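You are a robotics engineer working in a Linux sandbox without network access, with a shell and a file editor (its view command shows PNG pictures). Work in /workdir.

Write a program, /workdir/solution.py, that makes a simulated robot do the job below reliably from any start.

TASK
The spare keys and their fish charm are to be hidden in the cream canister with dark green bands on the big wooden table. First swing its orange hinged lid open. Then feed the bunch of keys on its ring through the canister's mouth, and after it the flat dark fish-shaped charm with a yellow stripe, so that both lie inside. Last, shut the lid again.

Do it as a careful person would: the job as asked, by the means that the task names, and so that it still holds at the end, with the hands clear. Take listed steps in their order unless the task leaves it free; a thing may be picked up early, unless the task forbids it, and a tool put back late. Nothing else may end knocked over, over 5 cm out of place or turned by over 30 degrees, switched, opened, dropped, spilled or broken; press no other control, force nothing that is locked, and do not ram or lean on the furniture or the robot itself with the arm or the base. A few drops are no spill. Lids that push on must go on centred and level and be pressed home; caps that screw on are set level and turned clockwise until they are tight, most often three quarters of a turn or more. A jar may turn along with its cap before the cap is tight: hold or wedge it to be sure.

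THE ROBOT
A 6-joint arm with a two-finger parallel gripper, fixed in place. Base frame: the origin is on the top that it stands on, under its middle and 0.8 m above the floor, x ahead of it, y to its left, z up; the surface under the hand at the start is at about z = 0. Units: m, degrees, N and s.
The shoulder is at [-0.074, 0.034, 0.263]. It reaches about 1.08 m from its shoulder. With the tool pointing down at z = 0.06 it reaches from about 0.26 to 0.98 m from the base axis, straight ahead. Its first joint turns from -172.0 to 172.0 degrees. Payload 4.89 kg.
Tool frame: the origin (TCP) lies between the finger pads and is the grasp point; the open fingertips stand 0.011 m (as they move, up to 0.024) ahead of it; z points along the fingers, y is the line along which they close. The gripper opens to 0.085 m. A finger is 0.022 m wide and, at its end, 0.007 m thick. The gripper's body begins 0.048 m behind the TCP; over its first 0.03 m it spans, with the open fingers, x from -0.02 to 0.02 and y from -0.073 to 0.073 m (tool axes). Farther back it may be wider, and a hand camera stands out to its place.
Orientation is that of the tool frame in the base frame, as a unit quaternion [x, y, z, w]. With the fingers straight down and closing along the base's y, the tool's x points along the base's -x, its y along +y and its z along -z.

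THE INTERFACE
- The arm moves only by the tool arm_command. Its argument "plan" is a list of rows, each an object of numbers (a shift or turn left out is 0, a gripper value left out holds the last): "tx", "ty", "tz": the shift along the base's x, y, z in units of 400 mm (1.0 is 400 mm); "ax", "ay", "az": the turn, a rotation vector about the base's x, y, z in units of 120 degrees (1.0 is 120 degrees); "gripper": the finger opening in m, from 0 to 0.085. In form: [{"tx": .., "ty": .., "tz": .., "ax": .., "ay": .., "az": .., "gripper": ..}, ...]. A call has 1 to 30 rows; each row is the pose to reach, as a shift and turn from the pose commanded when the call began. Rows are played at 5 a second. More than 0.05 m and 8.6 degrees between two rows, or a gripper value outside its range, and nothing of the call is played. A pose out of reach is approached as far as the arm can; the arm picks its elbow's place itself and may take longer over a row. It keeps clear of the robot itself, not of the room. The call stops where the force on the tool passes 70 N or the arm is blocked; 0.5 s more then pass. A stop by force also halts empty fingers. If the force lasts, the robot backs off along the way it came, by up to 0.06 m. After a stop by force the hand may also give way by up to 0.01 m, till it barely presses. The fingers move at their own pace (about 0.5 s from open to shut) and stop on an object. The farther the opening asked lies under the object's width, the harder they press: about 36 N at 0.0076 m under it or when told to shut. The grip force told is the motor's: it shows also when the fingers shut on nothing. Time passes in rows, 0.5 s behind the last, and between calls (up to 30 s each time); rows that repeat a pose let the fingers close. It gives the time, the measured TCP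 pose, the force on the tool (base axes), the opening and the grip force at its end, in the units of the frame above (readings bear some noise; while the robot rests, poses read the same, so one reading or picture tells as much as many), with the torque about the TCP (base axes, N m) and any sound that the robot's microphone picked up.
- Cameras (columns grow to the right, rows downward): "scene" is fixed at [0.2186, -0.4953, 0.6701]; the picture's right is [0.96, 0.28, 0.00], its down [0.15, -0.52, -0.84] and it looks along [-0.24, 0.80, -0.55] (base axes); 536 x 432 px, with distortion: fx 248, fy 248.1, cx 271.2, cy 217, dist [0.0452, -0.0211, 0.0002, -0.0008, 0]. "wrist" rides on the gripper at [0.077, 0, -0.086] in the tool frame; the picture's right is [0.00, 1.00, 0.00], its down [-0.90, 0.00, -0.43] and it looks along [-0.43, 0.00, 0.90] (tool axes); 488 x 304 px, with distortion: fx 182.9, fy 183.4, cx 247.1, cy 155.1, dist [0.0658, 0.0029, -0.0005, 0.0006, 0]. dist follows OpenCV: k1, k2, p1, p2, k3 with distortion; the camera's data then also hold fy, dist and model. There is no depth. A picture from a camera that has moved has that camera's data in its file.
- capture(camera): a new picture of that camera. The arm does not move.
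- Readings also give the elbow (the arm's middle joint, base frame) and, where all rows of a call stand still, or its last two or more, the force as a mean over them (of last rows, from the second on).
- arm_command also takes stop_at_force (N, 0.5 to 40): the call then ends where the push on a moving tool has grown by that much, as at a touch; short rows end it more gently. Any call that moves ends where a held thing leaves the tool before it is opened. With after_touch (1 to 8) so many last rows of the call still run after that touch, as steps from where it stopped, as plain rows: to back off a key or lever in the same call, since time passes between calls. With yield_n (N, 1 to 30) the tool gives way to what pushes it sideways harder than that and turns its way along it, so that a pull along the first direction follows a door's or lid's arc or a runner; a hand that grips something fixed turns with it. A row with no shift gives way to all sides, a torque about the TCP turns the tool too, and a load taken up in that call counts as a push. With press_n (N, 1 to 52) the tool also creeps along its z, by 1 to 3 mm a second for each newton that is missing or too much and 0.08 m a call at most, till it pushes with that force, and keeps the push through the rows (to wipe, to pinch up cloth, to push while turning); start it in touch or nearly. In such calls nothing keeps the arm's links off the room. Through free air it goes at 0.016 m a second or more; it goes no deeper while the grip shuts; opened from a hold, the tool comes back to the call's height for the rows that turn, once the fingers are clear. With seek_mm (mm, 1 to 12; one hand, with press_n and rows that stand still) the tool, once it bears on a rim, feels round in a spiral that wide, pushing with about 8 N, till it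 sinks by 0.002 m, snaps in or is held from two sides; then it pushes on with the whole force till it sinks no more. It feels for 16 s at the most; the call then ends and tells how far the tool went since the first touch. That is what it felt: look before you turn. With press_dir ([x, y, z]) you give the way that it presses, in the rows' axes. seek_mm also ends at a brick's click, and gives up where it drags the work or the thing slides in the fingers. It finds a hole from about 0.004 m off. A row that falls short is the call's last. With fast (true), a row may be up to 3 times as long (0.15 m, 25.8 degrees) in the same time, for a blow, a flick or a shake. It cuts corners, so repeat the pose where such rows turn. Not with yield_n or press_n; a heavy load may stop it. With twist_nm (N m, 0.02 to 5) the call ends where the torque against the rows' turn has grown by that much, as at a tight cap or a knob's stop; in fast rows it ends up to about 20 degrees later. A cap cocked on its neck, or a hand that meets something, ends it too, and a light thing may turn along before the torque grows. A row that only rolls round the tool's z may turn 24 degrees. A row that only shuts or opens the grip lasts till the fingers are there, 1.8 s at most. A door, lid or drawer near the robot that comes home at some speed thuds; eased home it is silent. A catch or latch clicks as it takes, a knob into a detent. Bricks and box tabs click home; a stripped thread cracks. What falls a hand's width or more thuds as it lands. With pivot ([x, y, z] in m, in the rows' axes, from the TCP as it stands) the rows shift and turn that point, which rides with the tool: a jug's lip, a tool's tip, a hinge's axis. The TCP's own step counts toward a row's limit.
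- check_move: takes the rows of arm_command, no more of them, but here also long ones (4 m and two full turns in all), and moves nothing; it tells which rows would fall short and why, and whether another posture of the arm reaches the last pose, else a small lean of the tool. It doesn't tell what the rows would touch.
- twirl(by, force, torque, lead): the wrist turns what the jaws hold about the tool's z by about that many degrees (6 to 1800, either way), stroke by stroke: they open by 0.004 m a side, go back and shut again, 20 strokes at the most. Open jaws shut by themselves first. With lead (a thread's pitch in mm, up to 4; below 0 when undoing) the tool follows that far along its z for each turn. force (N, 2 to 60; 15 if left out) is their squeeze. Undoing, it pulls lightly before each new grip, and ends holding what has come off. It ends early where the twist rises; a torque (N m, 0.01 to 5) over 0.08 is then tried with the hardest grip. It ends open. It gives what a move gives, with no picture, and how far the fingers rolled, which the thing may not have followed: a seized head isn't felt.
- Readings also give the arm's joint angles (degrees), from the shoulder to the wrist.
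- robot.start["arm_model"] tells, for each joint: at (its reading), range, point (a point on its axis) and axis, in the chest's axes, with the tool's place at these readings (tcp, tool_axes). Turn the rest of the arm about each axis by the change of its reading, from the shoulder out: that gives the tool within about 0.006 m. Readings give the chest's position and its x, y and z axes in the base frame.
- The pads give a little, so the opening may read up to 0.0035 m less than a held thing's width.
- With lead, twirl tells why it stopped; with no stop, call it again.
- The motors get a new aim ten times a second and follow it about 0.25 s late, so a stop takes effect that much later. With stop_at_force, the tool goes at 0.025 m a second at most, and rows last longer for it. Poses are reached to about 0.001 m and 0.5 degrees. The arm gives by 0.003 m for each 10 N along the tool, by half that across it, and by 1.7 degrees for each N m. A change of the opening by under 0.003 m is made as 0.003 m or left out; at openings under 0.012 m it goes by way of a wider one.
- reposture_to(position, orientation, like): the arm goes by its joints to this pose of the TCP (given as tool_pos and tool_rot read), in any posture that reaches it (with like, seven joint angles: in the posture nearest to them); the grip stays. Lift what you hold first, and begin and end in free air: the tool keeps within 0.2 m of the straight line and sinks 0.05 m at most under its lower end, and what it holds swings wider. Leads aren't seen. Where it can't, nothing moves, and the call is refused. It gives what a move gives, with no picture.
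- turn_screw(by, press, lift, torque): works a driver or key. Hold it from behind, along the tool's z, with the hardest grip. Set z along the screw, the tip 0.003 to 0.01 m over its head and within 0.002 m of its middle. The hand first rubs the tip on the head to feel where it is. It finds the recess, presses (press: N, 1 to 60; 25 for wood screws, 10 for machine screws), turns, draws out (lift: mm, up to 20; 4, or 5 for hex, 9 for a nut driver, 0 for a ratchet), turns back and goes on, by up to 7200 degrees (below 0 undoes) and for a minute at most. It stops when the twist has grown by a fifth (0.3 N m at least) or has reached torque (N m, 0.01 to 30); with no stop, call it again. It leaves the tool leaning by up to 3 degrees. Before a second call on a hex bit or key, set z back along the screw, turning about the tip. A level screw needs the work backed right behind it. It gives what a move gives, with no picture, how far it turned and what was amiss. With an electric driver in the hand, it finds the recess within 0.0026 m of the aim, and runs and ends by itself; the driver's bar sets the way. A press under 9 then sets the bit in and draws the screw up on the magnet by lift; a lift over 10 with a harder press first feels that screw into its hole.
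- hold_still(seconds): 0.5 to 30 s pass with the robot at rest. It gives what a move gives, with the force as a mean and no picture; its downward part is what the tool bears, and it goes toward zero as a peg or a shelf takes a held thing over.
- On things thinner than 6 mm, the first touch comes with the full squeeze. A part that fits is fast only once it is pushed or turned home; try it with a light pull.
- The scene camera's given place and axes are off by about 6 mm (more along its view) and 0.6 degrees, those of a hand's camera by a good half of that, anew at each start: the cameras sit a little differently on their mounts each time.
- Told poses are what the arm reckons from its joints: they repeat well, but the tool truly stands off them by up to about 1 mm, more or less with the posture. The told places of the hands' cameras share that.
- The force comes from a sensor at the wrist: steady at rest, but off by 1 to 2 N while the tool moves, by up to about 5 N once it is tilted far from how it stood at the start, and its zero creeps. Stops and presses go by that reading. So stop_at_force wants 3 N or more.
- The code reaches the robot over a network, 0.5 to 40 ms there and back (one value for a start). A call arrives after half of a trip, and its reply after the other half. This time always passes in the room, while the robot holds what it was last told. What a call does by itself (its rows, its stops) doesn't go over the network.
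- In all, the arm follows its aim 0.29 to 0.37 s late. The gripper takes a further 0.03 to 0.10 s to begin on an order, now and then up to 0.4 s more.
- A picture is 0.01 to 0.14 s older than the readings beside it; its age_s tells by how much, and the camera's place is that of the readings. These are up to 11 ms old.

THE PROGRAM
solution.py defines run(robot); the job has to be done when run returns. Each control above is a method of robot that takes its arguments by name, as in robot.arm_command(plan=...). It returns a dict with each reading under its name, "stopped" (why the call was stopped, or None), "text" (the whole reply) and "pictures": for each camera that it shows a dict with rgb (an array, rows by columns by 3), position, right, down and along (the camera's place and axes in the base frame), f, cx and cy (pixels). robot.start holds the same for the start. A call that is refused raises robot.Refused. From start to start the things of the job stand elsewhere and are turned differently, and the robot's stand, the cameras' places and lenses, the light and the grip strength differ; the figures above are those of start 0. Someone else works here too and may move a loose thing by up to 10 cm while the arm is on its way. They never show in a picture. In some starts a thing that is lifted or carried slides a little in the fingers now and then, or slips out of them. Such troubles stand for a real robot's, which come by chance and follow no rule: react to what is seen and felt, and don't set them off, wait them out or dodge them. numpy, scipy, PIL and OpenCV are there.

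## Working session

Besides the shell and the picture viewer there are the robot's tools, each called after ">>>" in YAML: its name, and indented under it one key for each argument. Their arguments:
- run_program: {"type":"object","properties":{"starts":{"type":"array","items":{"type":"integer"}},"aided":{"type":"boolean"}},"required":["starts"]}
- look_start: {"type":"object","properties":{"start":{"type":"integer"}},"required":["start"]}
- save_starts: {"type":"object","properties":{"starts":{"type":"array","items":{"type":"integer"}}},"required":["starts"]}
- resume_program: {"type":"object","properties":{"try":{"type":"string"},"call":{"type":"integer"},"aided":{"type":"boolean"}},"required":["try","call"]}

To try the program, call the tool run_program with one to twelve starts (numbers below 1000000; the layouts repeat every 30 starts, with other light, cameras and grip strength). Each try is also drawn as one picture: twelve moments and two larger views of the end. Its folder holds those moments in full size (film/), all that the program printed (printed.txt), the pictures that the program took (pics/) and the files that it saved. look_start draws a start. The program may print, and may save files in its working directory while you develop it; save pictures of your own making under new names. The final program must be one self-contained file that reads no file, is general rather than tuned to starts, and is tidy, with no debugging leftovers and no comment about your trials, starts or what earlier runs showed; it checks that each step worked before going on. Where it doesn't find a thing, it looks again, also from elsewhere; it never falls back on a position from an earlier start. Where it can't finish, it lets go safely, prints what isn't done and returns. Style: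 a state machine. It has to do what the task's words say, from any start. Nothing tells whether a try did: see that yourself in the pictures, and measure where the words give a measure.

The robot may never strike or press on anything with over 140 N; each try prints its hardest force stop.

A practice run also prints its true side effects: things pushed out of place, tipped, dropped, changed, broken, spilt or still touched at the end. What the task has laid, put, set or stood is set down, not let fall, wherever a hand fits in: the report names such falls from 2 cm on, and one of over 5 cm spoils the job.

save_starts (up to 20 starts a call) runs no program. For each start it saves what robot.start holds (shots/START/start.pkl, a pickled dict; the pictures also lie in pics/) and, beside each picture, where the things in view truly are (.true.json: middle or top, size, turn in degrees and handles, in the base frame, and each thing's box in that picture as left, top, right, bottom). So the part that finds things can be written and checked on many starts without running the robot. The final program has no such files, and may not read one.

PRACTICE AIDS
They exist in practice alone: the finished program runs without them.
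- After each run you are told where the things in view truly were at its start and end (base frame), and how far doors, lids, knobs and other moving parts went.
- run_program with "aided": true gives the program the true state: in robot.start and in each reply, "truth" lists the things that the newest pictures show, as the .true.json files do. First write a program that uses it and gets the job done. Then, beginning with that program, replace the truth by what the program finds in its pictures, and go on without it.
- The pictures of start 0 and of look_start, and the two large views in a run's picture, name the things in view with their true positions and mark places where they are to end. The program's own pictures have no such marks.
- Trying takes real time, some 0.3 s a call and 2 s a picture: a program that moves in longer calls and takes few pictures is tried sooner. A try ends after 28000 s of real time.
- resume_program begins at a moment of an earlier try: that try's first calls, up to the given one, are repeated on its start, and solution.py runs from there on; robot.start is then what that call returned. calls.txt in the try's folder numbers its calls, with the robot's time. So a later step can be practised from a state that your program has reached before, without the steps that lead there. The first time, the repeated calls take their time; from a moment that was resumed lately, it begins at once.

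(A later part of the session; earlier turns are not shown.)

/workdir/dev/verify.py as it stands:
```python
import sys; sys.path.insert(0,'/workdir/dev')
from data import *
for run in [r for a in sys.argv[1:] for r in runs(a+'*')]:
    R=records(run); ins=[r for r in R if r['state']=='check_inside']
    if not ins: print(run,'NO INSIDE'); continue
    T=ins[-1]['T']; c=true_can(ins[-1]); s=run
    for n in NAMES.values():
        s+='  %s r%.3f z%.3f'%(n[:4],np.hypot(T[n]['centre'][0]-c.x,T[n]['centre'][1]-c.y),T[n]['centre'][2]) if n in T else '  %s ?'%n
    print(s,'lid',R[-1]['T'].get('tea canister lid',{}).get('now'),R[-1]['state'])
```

>>> run_program:
  starts: [74,75,77,79,80,81,82,83,84,85,88,89]
  aided: true

```text
start 74: the program ran to its end; ended at 199 s after 83 calls; force stops 0; side effects: none; picture: runs/029_start74/film.png
truly, at the start (base frame, m): tea canister lid middle [0.494, 0.477, 0.134], turned to -0.0 degrees (shut 0.0, open 110.0); bunch of keys middle [0.326, 0.284, 0.003], turned 136.0 degrees; tea canister middle [0.494, 0.478, 0.065], turned 9.0 degrees; fish magnet middle [0.702, 0.632, 0.003], turned -135.0 degrees; pomegranate middle [0.115, 0.495, 0.034], turned 81.0 degrees; pomegranate middle [0.177, 0.43, 0.034], turned -66.0 degrees; pomegranate middle [0.053, 0.431, 0.034], turned 2.0 degrees; walnut cracker lever middle [-0.09, 0.826, 0.213], turned to 98.0 degrees (shut 0.0, open 100.0); pomegranate middle [0.116, 0.369, 0.035], turned 5.0 degrees; walnut middle [0.287, 0.563, 0.015], turned 58.0 degrees
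truly, at the end (base frame, m): tea canister lid middle [0.494, 0.477, 0.134], turned to -0.0 degrees (shut 0.0, open 110.0); cork middle [0.389, 0.431, 0.015], turned -135.0 degrees; walnut middle [0.348, 0.561, 0.016], turned 168.0 degrees; walnut middle [0.318, 0.53, 0.016], turned -142.0 degrees; shelled walnut middle [0.431, 0.671, 0.006], turned -135.0 degrees; walnut middle [0.317, 0.593, 0.016], turned 35.0 degrees; shelled walnut middle [0.457, 0.697, 0.006], turned -135.0 degrees; shelled walnut middle [0.406, 0.697, 0.006], turned -135.0 degrees; walnut middle [0.287, 0.563, 0.015], turned 58.0 degrees; shelled walnut middle [0.431, 0.722, 0.006], turned -135.0 degrees; shelled walnut middle [0.38, 0.722, 0.006], turned -135.0 degrees; shelled walnut middle [0.406, 0.748, 0.006], turned -135.0 degrees; brass pestle middle [0.308, 0.774, 0.075], turned -135.0 degrees; pomegranate middle [0.177, 0.43, 0.034], turned -66.0 degrees; steel catch bowl middle [0.537, 0.834, 0.023], turned 149.0 degrees; brass mortar middle [0.191, 0.742, 0.031], turned -135.0 degrees
truly, parts that move: tea canister lid turns from 0 (shut) to 110 (open) degrees: -0 at the start, -0 to 106 on the way, -0 at the end; walnut cracker lever turns from 0 (shut) to 100 (open) degrees: 98 at the start, 98 to 98 on the way, 98 at the end

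start 75: the program ran to its end; ended at 220 s after 91 calls; force stops 0; side effects: none; picture: runs/029_start75/film.png
truly, at the start (base frame, m): tea canister lid middle [0.108, 0.686, 0.134], turned to -0.0 degrees (shut 0.0, open 110.0); bunch of keys middle [0.03, 0.402, 0.003], turned -7.0 degrees; tea canister middle [0.107, 0.686, 0.065], turned 111.0 degrees; fish magnet middle [0.05, 0.843, 0.003], turned -90.0 degrees
truly, at the end (base frame, m): tea canister lid middle [0.108, 0.686, 0.134], turned to -0.0 degrees (shut 0.0, open 110.0); walnut middle [-0.15, 0.543, 0.016], turned -147.0 degrees; shelled walnut middle [-0.17, 0.68, 0.006], turned -90.0 degrees; shelled walnut middle [-0.17, 0.716, 0.006], turned -90.0 degrees; walnut middle [-0.15, 0.5, 0.016], turned -97.0 degrees; shelled walnut middle [-0.206, 0.68, 0.006], turned -90.0 degrees; walnut middle [-0.195, 0.543, 0.016], turned 80.0 degrees; shelled walnut middle [-0.206, 0.716, 0.006], turned -90.0 degrees; walnut middle [-0.195, 0.5, 0.015], turned 103.0 degrees; shelled walnut middle [-0.242, 0.68, 0.006], turned -90.0 degrees; shelled walnut middle [-0.242, 0.716, 0.006], turned -90.0 degrees; steel catch bowl middle [-0.21, 0.87, 0.023], turned -166.0 degrees; brass pestle middle [-0.33, 0.665, 0.075], turned -90.0 degrees
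truly, parts that move: tea canister lid turns from 0 (shut) to 110 (open) degrees: -0 at the start, -0 to 107.2 on the way, -0 at the end

start 77: the program ran to its end; ended at 242 s after 104 calls; force stops 0; side effects: none; picture: runs/029_start77/film.png
truly, at the start (base frame, m): tea canister lid middle [0.091, 0.717, 0.134], turned to -0.0 degrees (shut 0.0, open 110.0); bunch of keys middle [0.099, 0.491, 0.003], turned 163.0 degrees; tea canister middle [0.091, 0.716, 0.065], turned -164.0 degrees; fish magnet middle [0.05, 0.893, 0.003], turned -90.0 degrees
truly, at the end (base frame, m): tea canister lid middle [0.09, 0.716, 0.134], turned to -0.0 degrees (shut 0.0, open 110.0); cork middle [-0.03, 0.53, 0.015], turned -90.0 degrees; walnut middle [-0.15, 0.593, 0.016], turned -147.0 degrees; walnut middle [-0.15, 0.55, 0.016], turned -97.0 degrees; shelled walnut middle [-0.17, 0.73, 0.006], turned -90.0 degrees; shelled walnut middle [-0.17, 0.766, 0.006], turned -90.0 degrees; walnut middle [-0.195, 0.593, 0.016], turned 80.0 degrees; walnut middle [-0.195, 0.55, 0.015], turned 103.0 degrees; shelled walnut middle [-0.206, 0.73, 0.006], turned -90.0 degrees; shelled walnut middle [-0.206, 0.766, 0.006], turned -90.0 degrees; shelled walnut middle [-0.242, 0.73, 0.006], turned -90.0 degrees; shelled walnut middle [-0.242, 0.766, 0.006], turned -90.0 degrees
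truly, parts that move: tea canister lid turns from 0 (shut) to 110 (open) degrees: -0 at the start, -0 to 107.6 on the way, -0 at the end

start 79: the program ran to its end; ended at 195 s after 85 calls; force stops 0; side effects: none; picture: runs/029_start79/film.png
truly, at the start (base frame, m): tea canister lid middle [0.431, 0.47, 0.134], turned to -0.0 degrees (shut 0.0, open 110.0); bunch of keys middle [0.391, 0.285, 0.003], turned -36.0 degrees; tea canister middle [0.431, 0.471, 0.065], turned -21.0 degrees; fish magnet middle [0.667, 0.596, 0.003], turned -135.0 degrees
truly, at the end (base frame, m): tea canister lid middle [0.431, 0.471, 0.134], turned to -0.0 degrees (shut 0.0, open 110.0); tea canister middle [0.432, 0.472, 0.065], turned -21.0 degrees; walnut middle [0.313, 0.526, 0.016], turned 168.0 degrees; shelled walnut middle [0.396, 0.636, 0.006], turned -135.0 degrees; cork middle [0.353, 0.396, 0.015], turned -135.0 degrees; shelled walnut middle [0.421, 0.662, 0.006], turned -135.0 degrees; walnut middle [0.282, 0.495, 0.016], turned -142.0 degrees; walnut middle [0.282, 0.558, 0.016], turned 35.0 degrees; shelled walnut middle [0.37, 0.662, 0.006], turned -135.0 degrees; shelled walnut middle [0.396, 0.687, 0.006], turned -135.0 degrees; walnut middle [0.251, 0.527, 0.015], turned 58.0 degrees; shelled walnut middle [0.345, 0.687, 0.006], turned -135.0 degrees; shelled walnut middle [0.37, 0.713, 0.006], turned -135.0 degrees; brass pestle middle [0.272, 0.739, 0.075], turned -135.0 degrees; steel catch bowl middle [0.502, 0.799, 0.023], turned 149.0 degrees; pomegranate middle [0.142, 0.395, 0.034], turned -66.0 degrees
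truly, parts that move: tea canister lid turns from 0 (shut) to 110 (open) degrees: -0 at the start, -0 to 105.2 on the way, -0 at the end

start 80: the program ran to its end; ended at 238 s after 99 calls; force stops 0; side effects: none; picture: runs/029_start80/film.png
truly, at the start (base frame, m): tea canister lid middle [0.659, 0.098, 0.134], turned to -0.0 degrees (shut 0.0, open 110.0); bunch of keys middle [0.345, 0.046, 0.003], turned 166.0 degrees; tea canister middle [0.659, 0.097, 0.065], turned -169.0 degrees; fish magnet middle [0.843, 0.0, 0.003], turned 180.0 degrees
truly, at the end (base frame, m): tea canister lid middle [0.659, 0.098, 0.134], turned to -0.0 degrees (shut 0.0, open 110.0); tea canister middle [0.659, 0.097, 0.065], turned -168.0 degrees; cork middle [0.48, 0.08, 0.015], turned 180.0 degrees; shelled walnut middle [0.68, 0.22, 0.006], turned 180.0 degrees; walnut middle [0.543, 0.2, 0.016], turned 123.0 degrees; shelled walnut middle [0.716, 0.22, 0.006], turned 180.0 degrees; walnut middle [0.5, 0.2, 0.016], turned 173.0 degrees; shelled walnut middle [0.68, 0.256, 0.006], turned -180.0 degrees; shelled walnut middle [0.716, 0.256, 0.006], turned 180.0 degrees; walnut middle [0.543, 0.245, 0.016], turned -10.0 degrees; walnut middle [0.5, 0.245, 0.015], turned 13.0 degrees; steel catch bowl middle [0.87, 0.26, 0.023], turned 104.0 degrees; pomegranate middle [0.33, 0.229, 0.034], turned -111.0 degrees; ripe tomato middle [1.003, 0.2, 0.023], turned 164.0 degrees
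truly, parts that move: tea canister lid turns from 0 (shut) to 110 (open) degrees: -0 at the start, -0 to 105.8 on the way, -0 at the end
MOVED call 34 t 85 pick bunch of keys [0.345, 0.046] 166.0 -> [0.371, -0.002] 168.0 tool [0.32 0.02 0.08] [0.32 0.02 0.06]
MOVED call 35 t 87 pick bunch of keys [0.371, -0.002] 168.0 -> [0.387, -0.03] 168.0 tool [0.32 0.03 0.06] [0.32 0.03 0.04]
PICK: the fingers missed the bunch of keys

start 81: the program ran to its end; ended at 194 s after 86 calls; force stops 0; side effects: none; picture: runs/029_start81/film.png
truly, at the start (base frame, m): tea canister lid middle [0.079, 0.716, 0.134], turned to -0.0 degrees (shut 0.0, open 110.0); bunch of keys middle [0.049, 0.444, 0.003], turned -91.0 degrees; tea canister middle [0.08, 0.716, 0.065], turned -107.0 degrees; fish magnet middle [0.0, 0.843, 0.003], turned -90.0 degrees; pomegranate middle [-0.319, 0.331, 0.034], turned 126.0 degrees; pomegranate middle [-0.229, 0.33, 0.034], turned -21.0 degrees; walnut middle [-0.245, 0.501, 0.015], turned 103.0 degrees; pomegranate middle [-0.317, 0.243, 0.034], turned 47.0 degrees; pomegranate middle [-0.229, 0.243, 0.035], turned 50.0 degrees; walnut middle [-0.2, 0.5, 0.016], turned -97.0 degrees; walnut middle [-0.245, 0.544, 0.016], turned 80.0 degrees; walnut middle [-0.2, 0.543, 0.016], turned -147.0 degrees; brass mortar middle [-0.44, 0.56, 0.031], turned -90.0 degrees; brass pestle middle [-0.38, 0.665, 0.075], turned -90.0 degrees; cork middle [-0.08, 0.48, 0.015], turned -90.0 degrees; walnut cracker lever middle [-0.698, 0.42, 0.213], turned to 98.0 degrees (shut 0.0, open 100.0)
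truly, at the end (base frame, m): tea canister lid middle [0.079, 0.718, 0.134], turned to -0.0 degrees (shut 0.0, open 110.0); cork middle [-0.08, 0.48, 0.015], turned -90.0 degrees; shelled walnut middle [-0.22, 0.68, 0.006], turned -90.0 degrees; shelled walnut middle [-0.22, 0.716, 0.006], turned -90.0 degrees; walnut middle [-0.2, 0.543, 0.016], turned -147.0 degrees; walnut middle [-0.2, 0.5, 0.016], turned -97.0 degrees; shelled walnut middle [-0.256, 0.68, 0.006], turned -90.0 degrees; shelled walnut middle [-0.256, 0.716, 0.006], turned -90.0 degrees
truly, parts that move: tea canister lid turns from 0 (shut) to 110 (open) degrees: -0 at the start, -0 to 106.9 on the way, -0 at the end; walnut cracker lever turns from 0 (shut) to 100 (open) degrees: 98 at the start, 98 to 98 on the way, 98 at the end

start 82: the program ran to its end; ended at 193 s after 86 calls; force stops 0; side effects: none; picture: runs/029_start82/film.png
truly, at the start (base frame, m): tea canister lid middle [0.472, 0.565, 0.134], turned to -0.0 degrees (shut 0.0, open 110.0); bunch of keys middle [0.676, 0.472, 0.003], turned -151.0 degrees; tea canister middle [0.472, 0.566, 0.065], turned -43.0 degrees; fish magnet middle [0.667, 0.596, 0.003], turned -135.0 degrees; pomegranate middle [0.079, 0.459, 0.034], turned 81.0 degrees; pomegranate middle [0.142, 0.395, 0.034], turned -66.0 degrees; walnut middle [0.251, 0.527, 0.015], turned 58.0 degrees; walnut middle [0.282, 0.495, 0.016], turned -142.0 degrees; walnut middle [0.282, 0.557, 0.016], turned 35.0 degrees; pomegranate middle [0.018, 0.396, 0.034], turned 2.0 degrees
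truly, at the end (base frame, m): tea canister lid middle [0.483, 0.62, 0.134], turned to -0.0 degrees (shut 0.0, open 110.0); tea canister middle [0.484, 0.621, 0.065], turned -43.0 degrees; shelled walnut middle [0.396, 0.636, 0.006], turned -135.0 degrees; steel catch bowl middle [0.502, 0.799, 0.023], turned 149.0 degrees; shelled walnut middle [0.396, 0.687, 0.006], turned -135.0 degrees; shelled walnut middle [0.37, 0.662, 0.006], turned -135.0 degrees; shelled walnut middle [0.37, 0.712, 0.006], turned -135.0 degrees; shelled walnut middle [0.345, 0.687, 0.006], turned -135.0 degrees; ripe tomato middle [0.639, 0.851, 0.023], turned -151.0 degrees; brass pestle middle [0.272, 0.739, 0.075], turned -135.0 degrees; ripe tomato middle [0.59, 0.899, 0.024], turned -176.0 degrees; walnut middle [0.313, 0.525, 0.016], turned 168.0 degrees; walnut middle [0.282, 0.557, 0.016], turned 35.0 degrees; ripe tomato middle [0.685, 0.897, 0.024], turned -125.0 degrees; walnut middle [0.282, 0.495, 0.016], turned -142.0 degrees; walnut middle [0.251, 0.527, 0.015], turned 58.0 degrees
truly, parts that move: tea canister lid turns from 0 (shut) to 110 (open) degrees: -0 at the start, -0 to 106.8 on the way, -0 at the end
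MOVED call 8 t 24 lift_lid tea canister [0.472, 0.566] -43.0 -> [0.483, 0.62] -43.0 tool [0.42 0.59 0.22] [0.41 0.49 0.18]
LIFT_LID: the canister is not where it was

start 83: the program ran to its end; ended at 195 s after 89 calls; force stops 0; side effects: none; picture: runs/029_start83/film.png
truly, at the start (base frame, m): tea canister lid middle [0.616, 0.018, 0.134], turned to -0.0 degrees (shut 0.0, open 110.0); bunch of keys middle [0.384, -0.138, 0.003], turned 74.0 degrees; tea canister middle [0.616, 0.019, 0.065], turned -2.0 degrees; fish magnet middle [0.793, -0.05, 0.003], turned 180.0 degrees; brass pestle middle [0.615, 0.33, 0.075], turned 180.0 degrees; brass mortar middle [0.51, 0.39, 0.031], turned 180.0 degrees; walnut cracker lever middle [0.37, 0.648, 0.213], turned to 98.0 degrees (shut 0.0, open 100.0); walnut middle [0.494, 0.195, 0.016], turned -10.0 degrees; walnut middle [0.451, 0.195, 0.015], turned 13.0 degrees; walnut middle [0.493, 0.15, 0.016], turned 123.0 degrees; walnut middle [0.45, 0.15, 0.016], turned 173.0 degrees; pomegranate middle [0.281, 0.269, 0.034], turned 36.0 degrees; shelled walnut middle [0.63, 0.242, 0.006], turned 180.0 degrees
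truly, at the end (base frame, m): tea canister lid middle [0.617, 0.018, 0.134], turned to -0.0 degrees (shut 0.0, open 110.0); tea canister middle [0.617, 0.019, 0.065], turned -2.0 degrees; shelled walnut middle [0.63, 0.17, 0.006], turned 180.0 degrees; shelled walnut middle [0.666, 0.17, 0.006], turned 180.0 degrees; walnut middle [0.493, 0.15, 0.016], turned 123.0 degrees; shelled walnut middle [0.63, 0.206, 0.006], turned 180.0 degrees; shelled walnut middle [0.666, 0.206, 0.006], turned 180.0 degrees; walnut middle [0.494, 0.195, 0.016], turned -10.0 degrees; walnut middle [0.45, 0.15, 0.016], turned 173.0 degrees; cork middle [0.43, 0.03, 0.015], turned 180.0 degrees; shelled walnut middle [0.63, 0.242, 0.006], turned 180.0 degrees; shelled walnut middle [0.666, 0.242, 0.006], turned 180.0 degrees; walnut middle [0.451, 0.195, 0.015], turned 13.0 degrees; brass pestle middle [0.615, 0.33, 0.075], turned 180.0 degrees; steel catch bowl middle [0.82, 0.21, 0.023], turned 104.0 degrees; brass mortar middle [0.51, 0.39, 0.031], turned 180.0 degrees
truly, parts that move: tea canister lid turns from 0 (shut) to 110 (open) degrees: -0 at the start, -0 to 105.7 on the way, -0 at the end; walnut cracker lever turns from 0 (shut) to 100 (open) degrees: 98 at the start, 98 to 98 on the way, 98 at the end

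start 84: the program ran to its end; ended at 349 s after 167 calls; force stops 0; side effects: none; picture: runs/029_start84/film.png
truly, at the start (base frame, m): tea canister lid middle [-0.013, 0.773, 0.134], turned to -0.0 degrees (shut 0.0, open 110.0); bunch of keys middle [0.104, 0.493, 0.003], turned -46.0 degrees; tea canister middle [-0.013, 0.774, 0.065], turned -5.0 degrees; fish magnet middle [0.05, 0.893, 0.003], turned -90.0 degrees; cork middle [-0.03, 0.53, 0.015], turned -90.0 degrees; walnut middle [-0.15, 0.593, 0.016], turned -147.0 degrees; walnut middle [-0.15, 0.55, 0.016], turned -97.0 degrees; walnut middle [-0.195, 0.594, 0.016], turned 80.0 degrees; walnut middle [-0.195, 0.551, 0.015], turned 103.0 degrees; shelled walnut middle [-0.17, 0.73, 0.006], turned -90.0 degrees; pomegranate middle [-0.179, 0.38, 0.034], turned -21.0 degrees; shelled walnut middle [-0.206, 0.73, 0.006], turned -90.0 degrees; shelled walnut middle [-0.17, 0.766, 0.006], turned -90.0 degrees
truly, at the end (base frame, m): tea canister lid middle [-0.011, 0.786, 0.134], turned to -0.0 degrees (shut 0.0, open 110.0); tea canister middle [-0.011, 0.787, 0.065], turned -9.0 degrees; shelled walnut middle [-0.17, 0.766, 0.006], turned -90.0 degrees; steel catch bowl middle [-0.21, 0.92, 0.023], turned -166.0 degrees; shelled walnut middle [-0.17, 0.73, 0.006], turned -90.0 degrees; shelled walnut middle [-0.206, 0.766, 0.006], turned -90.0 degrees; ripe tomato middle [-0.15, 1.053, 0.023], turned -106.0 degrees; shelled walnut middle [-0.206, 0.73, 0.006], turned -90.0 degrees; shelled walnut middle [-0.242, 0.766, 0.006], turned -90.0 degrees; shelled walnut middle [-0.242, 0.73, 0.006], turned -90.0 degrees; ripe tomato middle [-0.218, 1.053, 0.024], turned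 -131.0 degrees; brass pestle middle [-0.33, 0.715, 0.075], turned -90.0 degrees; cork middle [-0.03, 0.53, 0.015], turned -90.0 degrees; ripe tomato middle [-0.217, 1.12, 0.024], turned -6.0 degrees
truly, parts that move: tea canister lid turns from 0 (shut) to 110 (open) degrees: -0 at the start, -0 to 106.5 on the way, -0 at the end
LIFT_LID: the tab is not where it was expected
LIFT_LID: a finger met the lid
LIFT_LID: the tab is not where it was expected
MOVED call 57 t 123 lift_lid tea canister [-0.012, 0.776] -4.0 -> [-0.011, 0.781] -4.0 tool [-0.05  0.67  0.17] [-0.04  0.7   0.15]
LIFT_LID: a finger met the lid
LIFT_LID: the tab is not where it was expected
MOVED call 73 t 152 lift_lid tea canister [-0.011, 0.781] -4.0 -> [-0.011, 0.785] -3.0 tool [-0.05  0.68  0.17] [-0.04  0.71  0.14]
LIFT_LID: a finger met the lid
PICK: the bunch of keys slipped out of the fingers

start 85: the program ran to its end; ended at 199 s after 88 calls; force stops 0; side effects: none; picture: runs/029_start85/film.png
truly, at the start (base frame, m): tea canister lid middle [0.426, 0.516, 0.134], turned to -0.0 degrees (shut 0.0, open 110.0); bunch of keys middle [0.23, 0.342, 0.003], turned 106.0 degrees; tea canister middle [0.426, 0.515, 0.065], turned 144.0 degrees; fish magnet middle [0.632, 0.632, 0.003], turned -135.0 degrees; pomegranate middle [0.044, 0.495, 0.034], turned 81.0 degrees; pomegranate middle [-0.017, 0.431, 0.034], turned 2.0 degrees; pomegranate middle [0.107, 0.43, 0.034], turned -66.0 degrees; pomegranate middle [0.045, 0.369, 0.035], turned 5.0 degrees; walnut cracker lever middle [-0.161, 0.826, 0.213], turned to 98.0 degrees (shut 0.0, open 100.0); walnut middle [0.216, 0.563, 0.015], turned 58.0 degrees; pomegranate press lever middle [-0.395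, 0.494, 0.403], turned to 98.0 degrees (shut 0.0, open 100.0); walnut middle [0.247, 0.53, 0.016], turned -142.0 degrees; dried lime middle [-0.056, 0.325, 0.015], turned -73.0 degrees
truly, at the end (base frame, m): tea canister lid middle [0.364, 0.534, 0.134], turned to -0.0 degrees (shut 0.0, open 110.0); cork middle [0.318, 0.431, 0.015], turned -135.0 degrees; walnut middle [0.277, 0.561, 0.016], turned 168.0 degrees; walnut middle [0.247, 0.53, 0.016], turned -142.0 degrees; walnut middle [0.246, 0.593, 0.016], turned 35.0 degrees; walnut middle [0.216, 0.563, 0.015], turned 58.0 degrees; shelled walnut middle [0.36, 0.671, 0.006], turned -135.0 degrees; pomegranate middle [0.107, 0.43, 0.034], turned -66.0 degrees; shelled walnut middle [0.335, 0.697, 0.006], turned -135.0 degrees; shelled walnut middle [0.386, 0.697, 0.006], turned -135.0 degrees; shelled walnut middle [0.36, 0.722, 0.006], turned -135.0 degrees; shelled walnut middle [0.309, 0.722, 0.006], turned -135.0 degrees; shelled walnut middle [0.335, 0.748, 0.006], turned -135.0 degrees; brass pestle middle [0.237, 0.774, 0.075], turned -135.0 degrees; pomegranate middle [0.044, 0.495, 0.034], turned 81.0 degrees; pomegranate middle [0.045, 0.369, 0.035], turned 5.0 degrees
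truly, parts that move: tea canister lid turns from 0 (shut) to 110 (open) degrees: -0 at the start, -0 to 105.4 on the way, -0 at the end; walnut cracker lever turns from 0 (shut) to 100 (open) degrees: 98 at the start, 98 to 98 on the way, 98 at the end; pomegranate press lever turns from 0 (shut) to 100 (open) degrees: 98 at the start, 98 to 98 on the way, 98 at the end
LIFT_LID: the canister is not where it was
MOVED call 11 t 28 check_canister tea canister [0.426, 0.515] 144.0 -> [0.363, 0.534] 144.0 tool [0.48 0.59 0.18] [0.39 0.58 0.21]

start 88: the program ran to its end; ended at 369 s after 170 calls; force stops 0; side effects: none; picture: runs/029_start88/film.png
truly, at the start (base frame, m): tea canister lid middle [0.489, 0.48, 0.134], turned to -0.0 degrees (shut 0.0, open 110.0); bunch of keys middle [0.322, 0.319, 0.003], turned -21.0 degrees; tea canister middle [0.49, 0.479, 0.065], turned -140.0 degrees; fish magnet middle [0.561, 0.561, 0.003], turned -135.0 degrees
truly, at the end (base frame, m): tea canister lid middle [0.49, 0.48, 0.134], turned to -0.0 degrees (shut 0.0, open 110.0); tea canister middle [0.491, 0.479, 0.065], turned -140.0 degrees; cork middle [0.247, 0.361, 0.015], turned -135.0 degrees; shelled walnut middle [0.315, 0.626, 0.006], turned -135.0 degrees; shelled walnut middle [0.29, 0.601, 0.006], turned -135.0 degrees; walnut middle [0.207, 0.49, 0.016], turned 168.0 degrees; shelled walnut middle [0.29, 0.652, 0.006], turned -135.0 degrees; shelled walnut middle [0.264, 0.626, 0.006], turned -135.0 degrees; walnut middle [0.176, 0.459, 0.016], turned -142.0 degrees; steel catch bowl middle [0.396, 0.764, 0.023], turned 149.0 degrees; walnut middle [0.176, 0.522, 0.016], turned 35.0 degrees; shelled walnut middle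 [0.264, 0.677, 0.006], turned -135.0 degrees; shelled walnut middle [0.239, 0.652, 0.006], turned -135.0 degrees; walnut middle [0.145, 0.492, 0.015], turned 58.0 degrees; ripe tomato middle [0.532, 0.816, 0.023], turned -151.0 degrees
truly, parts that move: tea canister lid turns from 0 (shut) to 110 (open) degrees: -0 at the start, -0 to 106.4 on the way, -0 at the end
FEED: the bunch of keys slipped out of the fingers
MOVED call 83 t 183 pick bunch of keys [0.337, 0.31] -13.0 -> [0.346, 0.309] 0.0 tool [0.37 0.3  0.02] [0.37 0.3  0.07]
PICK: the bunch of keys slipped out of the fingers
MOVED call 100 t 215 feed bunch of keys [0.383, 0.309] -174.0 -> [0.389, 0.303] -166.0 tool [0.4  0.32 0.23] [0.38 0.31 0.23]
FEED: the bunch of keys slipped out of the fingers

start 89: the program ran to its end; ended at 242 s after 109 calls; force stops 0; side effects: none; picture: runs/029_start89/film.png
truly, at the start (base frame, m): tea canister lid middle [0.41, 0.338, 0.134], turned to -0.0 degrees (shut 0.0, open 110.0); bunch of keys middle [0.178, 0.366, 0.003], turned 48.0 degrees; tea canister middle [0.411, 0.339, 0.065], turned -70.0 degrees; fish magnet middle [0.596, 0.596, 0.003], turned -135.0 degrees; walnut middle [0.18, 0.527, 0.015], turned 58.0 degrees; pomegranate middle [0.009, 0.459, 0.034], turned 81.0 degrees; walnut middle [0.211, 0.558, 0.016], turned 35.0 degrees; pomegranate middle [0.071, 0.395, 0.034], turned -66.0 degrees; walnut middle [0.212, 0.495, 0.016], turned -142.0 degrees; brass pestle middle [0.201, 0.739, 0.075], turned -135.0 degrees; walnut middle [0.242, 0.526, 0.016], turned 168.0 degrees; brass mortar middle [0.085, 0.707, 0.031], turned -135.0 degrees
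truly, at the end (base frame, m): tea canister lid middle [0.41, 0.338, 0.134], turned to -0.0 degrees (shut 0.0, open 110.0); tea canister middle [0.411, 0.338, 0.065], turned -69.0 degrees; cork middle [0.283, 0.396, 0.015], turned -135.0 degrees; walnut middle [0.242, 0.526, 0.016], turned 168.0 degrees; walnut middle [0.212, 0.495, 0.016], turned -142.0 degrees; shelled walnut middle [0.325, 0.636, 0.006], turned -135.0 degrees; walnut middle [0.211, 0.558, 0.016], turned 35.0 degrees; walnut middle [0.18, 0.527, 0.015], turned 58.0 degrees; shelled walnut middle [0.35, 0.662, 0.006], turned -135.0 degrees; shelled walnut middle [0.299, 0.662, 0.006], turned -135.0 degrees; shelled walnut middle [0.325, 0.687, 0.006], turned -135.0 degrees; pomegranate middle [0.071, 0.395, 0.034], turned -66.0 degrees; shelled walnut middle [0.274, 0.687, 0.006], turned -135.0 degrees
truly, parts that move: tea canister lid turns from 0 (shut) to 110 (open) degrees: -0 at the start, -0 to 106.2 on the way, -0 at the end
MOVED call 33 t 83 pick bunch of keys [0.178, 0.366] 48.0 -> [0.156, 0.417] 47.0 tool [0.2  0.39 0.07] [0.2  0.39 0.06]
MOVED call 34 t 85 pick bunch of keys [0.156, 0.417] 47.0 -> [0.139, 0.458] 44.0 tool [0.2  0.39 0.06] [0.2  0.39 0.03]
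PICK: the fingers missed the bunch of keys
PICK: the bunch of keys is not where it was
FIND_THING: the canister is not where it was
CHECK_CANISTER: the canister has to be looked at in its new place
```

```bash
cd /workdir; python3 dev/verify.py 029; sed -n '/== lift_lid/,/== push_lid/p' runs/029_start84/log.txt | cut -c1-200 | grep -v "rows" | head -50; echo; grep -n -B8 -A14 "FIND_THING: the canister" runs/029_start89/log.txt | cut -c1-220
```

```text
029_start74  bunc r0.004 z0.007  fish r0.004 z0.013 lid -0.0 check_canister
029_start75  bunc r0.029 z0.027  fish r0.010 z0.007 lid -0.0 check_canister
029_start77  bunc r0.008 z0.013  fish r0.006 z0.007 lid -0.0 check_canister
029_start79  bunc r0.005 z0.007  fish r0.005 z0.019 lid -0.0 check_canister
029_start80  bunc r0.002 z0.007  fish r0.007 z0.013 lid -0.0 check_canister
029_start81  bunc r0.006 z0.007  fish r0.001 z0.016 lid -0.0 check_canister
029_start82  bunc r0.024 z0.035  fish r0.019 z0.021 lid -0.0 check_canister
029_start83  bunc r0.004 z0.007  fish r0.004 z0.013 lid -0.0 check_canister
029_start84  bunc r0.003 z0.007  fish r0.002 z0.014 lid -0.0 check_canister
029_start85  bunc r0.022 z0.024  fish r0.017 z0.007 lid -0.0 check_canister
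029_start88  bunc r0.001 z0.007  fish r0.011 z0.015 lid -0.0 check_canister
029_start89  bunc r0.004 z0.007  fish r0.004 z0.016 lid -0.0 check_canister
== lift_lid fish can -0.0109 0.7758 yaw -94.6 lid 0.0 cpu 6.5
   pic 34 eye [-0.0276  0.5483  0.1681] keys [0.104, 0.493, 0.003] -46.0/0 gnet [0.093, 0.609, 0.003] -91.0/0 ster [-0.013, 0.774, 0.065] -5.0/0  lid [-0.013, 0.773, 0.134] -0.0/None
      follow_canister -0.0114 0.7764 yaw -95.3 lid 1.1
LIFT_LID: the tab is not where it was expected
== lift_lid fish can -0.0111 0.7767 yaw -106.3 lid 0.0 cpu 6.8
   pic 36 eye [-0.0736  0.5573  0.168 ] keys [0.104, 0.493, 0.003] -46.0/0 gnet [0.093, 0.609, 0.003] -91.0/0 ster [-0.013, 0.774, 0.065] -5.0/0  lid [-0.013, 0.773, 0.134] -0.0/None
      follow_canister -0.0103 0.7762 yaw -106.0 lid 0.8
LIFT_LID: a finger met the lid
== check_canister fish can -0.0104 0.7764 yaw -107.9 lid 0.0 cpu 7.1
   pic 45 eye [-0.0096  0.7774  0.3098] keys [0.104, 0.493, 0.003] -46.0/0 gnet [0.093, 0.609, 0.003] -91.0/0 ster [-0.012, 0.776, 0.065] -4.0/0  lid [-0.012, 0.775, 0.134] -0.0/None
      survey_canister -0.0102 0.7784 yaw -93.8 lid 0.0
== lift_lid fish can -0.0102 0.7784 yaw -93.8 lid 0.0 cpu 7.6
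   pic 50 eye [-0.0238  0.5504  0.1677] keys [0.104, 0.493, 0.003] -46.0/0 gnet [0.093, 0.609, 0.003] -91.0/0 ster [-0.012, 0.776, 0.065] -4.0/0  lid [-0.012, 0.775, 0.134] -0.0/None
      follow_canister -0.0103 0.7783 yaw -93.5 lid 1.0
LIFT_LID: the tab is not where it was expected
== lift_lid fish can -0.0104 0.7786 yaw -105.5 lid 0.0 cpu 7.9
   pic 52 eye [-0.0704  0.5581  0.1672] keys [0.104, 0.493, 0.003] -46.0/0 gnet [0.093, 0.609, 0.003] -91.0/0 ster [-0.012, 0.776, 0.065] -4.0/0  lid [-0.012, 0.775, 0.134] -0.0/None
      follow_canister -0.0103 0.7787 yaw -105.7 lid 1.0
MOVED call 57 t 123 lift_lid tea canister [-0.012, 0.776] -4.0 -> [-0.011, 0.781] -4.0 tool [-0.05  0.67  0.17] [-0.04  0.7   0.15]
LIFT_LID: a finger met the lid
== check_canister fish can -0.0105 0.7789 yaw -112.8 lid 0.0 cpu 8.3
   pic 61 eye [-0.0093  0.7789  0.3111] keys [0.104, 0.493, 0.003] -46.0/0 gnet [0.093, 0.609, 0.003] -91.0/0 ster [-0.011, 0.781, 0.065] -4.0/0  lid [-0.011, 0.78, 0.134] -0.0/None
      survey_canister -0.0091 0.7828 yaw -93.0 lid 0.0
== lift_lid fish can -0.0091 0.7828 yaw -93.0 lid 0.0 cpu 8.9
   pic 66 eye [-0.0197  0.5542  0.1681] keys [0.104, 0.493, 0.003] -46.0/0 gnet [0.093, 0.609, 0.003] -91.0/0 ster [-0.011, 0.781, 0.065] -4.0/0  lid [-0.011, 0.78, 0.134] -0.0/None
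      follow_canister -0.0090 0.7834 yaw -92.4 lid 1.0
LIFT_LID: the tab is not where it was expected
== lift_lid fish can -0.0093 0.7834 yaw -104.9 lid 0.0 cpu 9.2
   pic 68 eye [-0.0668  0.5623  0.1672] keys [0.104, 0.493, 0.003] -46.0/0 gnet [0.093, 0.609, 0.003] -91.0/0 ster [-0.011, 0.781, 0.065] -4.0/0  lid [-0.011, 0.78, 0.134] -0.0/None
      follow_canister -0.0091 0.7833 yaw -105.3 lid 0.7
MOVED call 73 t 152 lift_lid tea canister [-0.011, 0.781] -4.0 -> [-0.011, 0.785] -3.0 tool [-0.05  0.68  0.17] [-0.04  0.71  0.14]
LIFT_LID: a finger met the lid
== check_canister fish can -0.0092 0.7834 yaw -111.0 lid 0.0 cpu 9.5
   pic 77 eye [-0.0079  0.7837  0.3115] keys [0.104, 0.493, 0.003] -46.0/0 gnet [0.093, 0.609, 0.003] -91.0/0 ster [-0.011, 0.785, 0.065] -3.0/0  lid [-0.011, 0.784, 0.134] -0.0/None
      survey_canister -0.0083 0.7867 yaw -93.2 lid 0.0
== lift_lid fish can -0.0083 0.7867 yaw -93.2 lid 0.0 cpu 10.1
   pic 82 eye [-0.02    0.5592  0.168 ] keys [0.104, 0.493, 0.003] -46.0/0 gnet [0.093, 0.609, 0.003] -91.0/0 ster [-0.011, 0.785, 0.065] -3.0/0  lid [-0.011, 0.784, 0.134] -0.0/None
      follow_canister -0.0082 0.7874 yaw -92.7 lid 0.4
== push_lid_open fish can -0.0085 0.7878 yaw -100.3 lid 60.0 cpu 10.3

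73-   pic 41 eye [0.1775 0.3633 0.2232] keys [0.139, 0.458, 0.003] 44.0/0 gnet [0.596, 0.596, 0.003] -135.0/0 ster [0.411, 0.338, 0.065] -69.0/0  lid [0.477, 0.363, 0.183] 106.2/None
74-      follow_canister None
75-      find None
76-PICK: the bunch of keys is not where it was
77-== find_thing bunch of keys can 0.4103 0.3367 yaw -159.5 lid 105.3 cpu 7.4
78-    42 t99.0 rows 5  p [0.1779 0.418  0.2179] err [-0.1 -0.5 -0. ] F [0.2, 0.2, -0.9] op 0.0168  
79-   pic 43 eye [0.1775 0.3629 0.3201] keys [0.139, 0.458, 0.003] 44.0/0 gnet [0.596, 0.596, 0.003] -135.0/0 ster [0.411, 0.338, 0.065] -69.0/0  lid [0.477, 0.363, 0.183] 106.2/None
80-      follow_canister 0.4295 0.3374 yaw -159.5 lid 105.3
81:FIND_THING: the canister is not where it was
82-== check_canister bunch of keys can 0.4295 0.3374 yaw -159.5 lid 105.3 cpu 7.7
83-    44 t101.6 rows 8  p [0.4298 0.4031 0.2752] err [ 0.3 -0.2 -0.1] F [0.1, 0.2, -0.7] op 0.0168  
84-    45 t102.9 rows 3 {'stop_at_force': 7.0} p [0.4298 0.4032 0.2752] err [ 0.3 -0.1 -0.1] F [-0.2, 0.3, -0.7] op 0.0168  
85-   pic 46 eye [0.4295 0.3358 0.3704] keys [0.139, 0.458, 0.003] 44.0/0 gnet [0.596, 0.596, 0.003] -135.0/0 ster [0.411, 0.338, 0.065] -69.0/0  lid [0.477, 0.363, 0.183] 106.2/None
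86-      survey_canister 0.4100 0.3363 yaw -159.7 lid 105.2
87-CHECK_CANISTER: the canister has to be looked at in its new place
88-== check_canister bunch of keys can 0.4100 0.3363 yaw -159.5 lid 105.2 cpu 8.3
89-    47 t105.2 rows 4 {'stop_at_force': 7.0} p [0.4378 0.3849 0.2831] err [-0.2 -0.1 -0.3] F [0.4, 0.4, -1.0] op 0.0168  
90-    48 t109.3 rows 17  p [0.4676 0.3032 0.3248] err [ 0.5 -0.1 -0.5] F [0.5, -1.0, 0.0] op 0.0168  
91-   pic 49 eye [0.4103 0.3347 0.4201] keys [0.139, 0.458, 0.003] 44.0/0 gnet [0.596, 0.596, 0.003] -135.0/0 ster [0.411, 0.338, 0.065] -69.0/0  lid [0.477, 0.363, 0.183] 106.2/None
92-      survey_canister 0.4102 0.3365 yaw -159.7 lid 104.8
93-== find_thing bunch of keys can 0.4102 0.3365 yaw -159.7 lid 104.8 cpu 8.9
94-      find None
95-      mark_shift [-1.  -0.6 -0. ]
```

```bash
cd /workdir; grep -n -B9 -A1 "slipped" runs/029_start88/log.txt | cut -c1-200; grep "grasp " runs/029_start88/log.txt
```

```text
100-    58 t136.2 rows 7 {'stop_at_force': 4.0} p [0.3531 0.3062 0.0324] err [ 0.1 -0.1 -0.7] F [-0.3, -0.2, 0.1] op 0.0169  
101-    59 t139.1 rows 15 {'stop_at_force': 4.0} p [0.3532 0.3065 0.0242] err [0.2 0.2 5.1] F [0.0, 0.2, 0.9] op 0.0169 stopped in row 12: the force on the tool changed b 
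102-    60 t140.0 rows 1  p [0.3532 0.3062 0.0248] err [ 0.2 -0.1 -0.1] F [0.2, 0.9, 0.6] op 0.0169  
103-    61 t141.2 rows 2  p [0.3533 0.3062 0.0248] err [ 0.3 -0.1 -0.1] F [0.5, 0.9, 1.3] op 0.0088  
104-    62 t142.8 rows 5  p [0.3527 0.306  0.0749] err [-0.6 -0.2  0.1] F [-0.6, 0.1, -0.4] op 0.0088  
105-== feed bunch of keys can 0.4915 0.4788 yaw 130.8 lid 105.2 cpu 12.1
106-    63 t144.9 rows 8  p [0.3529 0.306  0.1866] err [-25.5 -27.3 -18.5] F [-0.1, 0.9, 0.1] op 0.0 stopped in row 6: the held thing left the tool; th ['heard: thud']
107-    64 t146.0 rows 2  p [0.3531 0.3061 0.1611] err [-0.2 -0.1 -0.1] F [-0.4, -0.1, 1.0] op 0.0  
108-    65 t147.0 rows 2  p [0.3531 0.3059 0.1397] err [-0.2 -0.3  0.1] F [0.2, 0.1, 0.9] op 0.0  
109:FEED: the bunch of keys slipped out of the fingers
110-== check_canister bunch of keys can 0.4915 0.4788 yaw 130.8 lid 105.2 cpu 12.6
--
135-      find bunch of keys 0.3386 0.3096 yaw 350.0 face 0
136-      grasp 0.032 0.0 180 tilt 0 cost 0.03
137-    78 t174.3 rows 1  p [0.3699 0.3039 0.0586] err [-0.3 -0.1 -0.5] F [-0.3, -0.3, 0.5] op 0.0169  
138-    79 t176.3 rows 7 {'stop_at_force': 4.0} p [0.3705 0.3045 0.0332] err [0.3 0.5 0.1] F [0.0, 0.5, 0.8] op 0.0169  
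139-    80 t179.2 rows 15 {'stop_at_force': 4.0} p [0.3704 0.3044 0.024 ] err [0.2 0.4 4.9] F [-0.7, 0.6, 0.7] op 0.0169 stopped in row 12: the force on the tool changed b 
140-    81 t180.1 rows 1  p [0.3702 0.3031 0.0249] err [ 0.  -0.9  0.2] F [-0.4, 0.6, 0.3] op 0.0169  
141-    82 t181.3 rows 2  p [0.3703 0.3031 0.0249] err [ 0.1 -0.9  0.2] F [-0.4, 1.0, 0.5] op 0.0088  
142-    83 t183.0 rows 6  p [0.3699 0.3021 0.0744] err [-0.4 -1.  -0.5] F [-0.1, -0.2, -0.3] op 0.0 stopped in row 6: the held thing left the tool; th 
143-MOVED call 83 t 183 pick bunch of keys [0.337, 0.31] -13.0 -> [0.346, 0.309] 0.0 tool [0.37 0.3  0.02] [0.37 0.3  0.07]
144:PICK: the bunch of keys slipped out of the fingers
145-== find_thing bunch of keys can 0.4916 0.4785 yaw 130.5 lid 105.2 cpu 18.7
--
168-    95 t206.9 rows 15 {'stop_at_force': 4.0} p [0.3792 0.3084 0.0239] err [0.2 0.4 4.8] F [0.3, 0.1, 0.1] op 0.0169 stopped in row 12: the force on the tool changed b 
169-    96 t207.7 rows 1  p [0.3786 0.3076 0.0249] err [-0.4 -0.4  0.3] F [0.1, 0.8, 0.4] op 0.0169  
170-    97 t208.9 rows 2  p [0.3785 0.3077 0.0249] err [-0.5 -0.3  0.3] F [0.1, 0.8, 0.4] op 0.0088  
171-    98 t210.8 rows 6  p [0.3784 0.3073 0.0751] err [-0.1 -0.4  0.2] F [0.4, 0.1, -1.1] op 0.0088  
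172-== feed bunch of keys can 0.4916 0.4785 yaw 130.5 lid 105.2 cpu 22.4
173-    99 t213.6 rows 8  p [0.396  0.3248 0.2345] err [-0.3 -0.3  0.1] F [-0.1, 0.1, 0.6] op 0.0 stopped in row 8: the held thing left the tool; th ['heard: thud']
174-   100 t214.6 rows 2  p [0.3784 0.3077 0.2341] err [-0.1 -0.  -0.3] F [-0.1, 0.5, 0.5] op 0.0  
175-MOVED call 100 t 215 feed bunch of keys [0.383, 0.309] -174.0 -> [0.389, 0.303] -166.0 tool [0.4  0.32 0.23] [0.38 0.31 0.23]
176-   101 t215.7 rows 2  p [0.3784 0.3077 0.2115] err [-0.1 -0.  -0.1] F [-0.3, -0.5, -0.2] op 0.0  
177:FEED: the bunch of keys slipped out of the fingers
178-== check_canister bunch of keys can 0.4916 0.4785 yaw 130.5 lid 105.2 cpu 23.1
      grasp -0.005 0.0 192 tilt -12 cost 0.81
      grasp 0.032 0.0 180 tilt 0 cost 0.04
      grasp 0.032 0.0 180 tilt 0 cost 0.03
      grasp 0.032 0.0 180 tilt 0 cost 0.02
      grasp 0.032 0.0 180 tilt 6 cost 0.20
      grasp -0.005 0.0 8 tilt 9 cost 0.74
```

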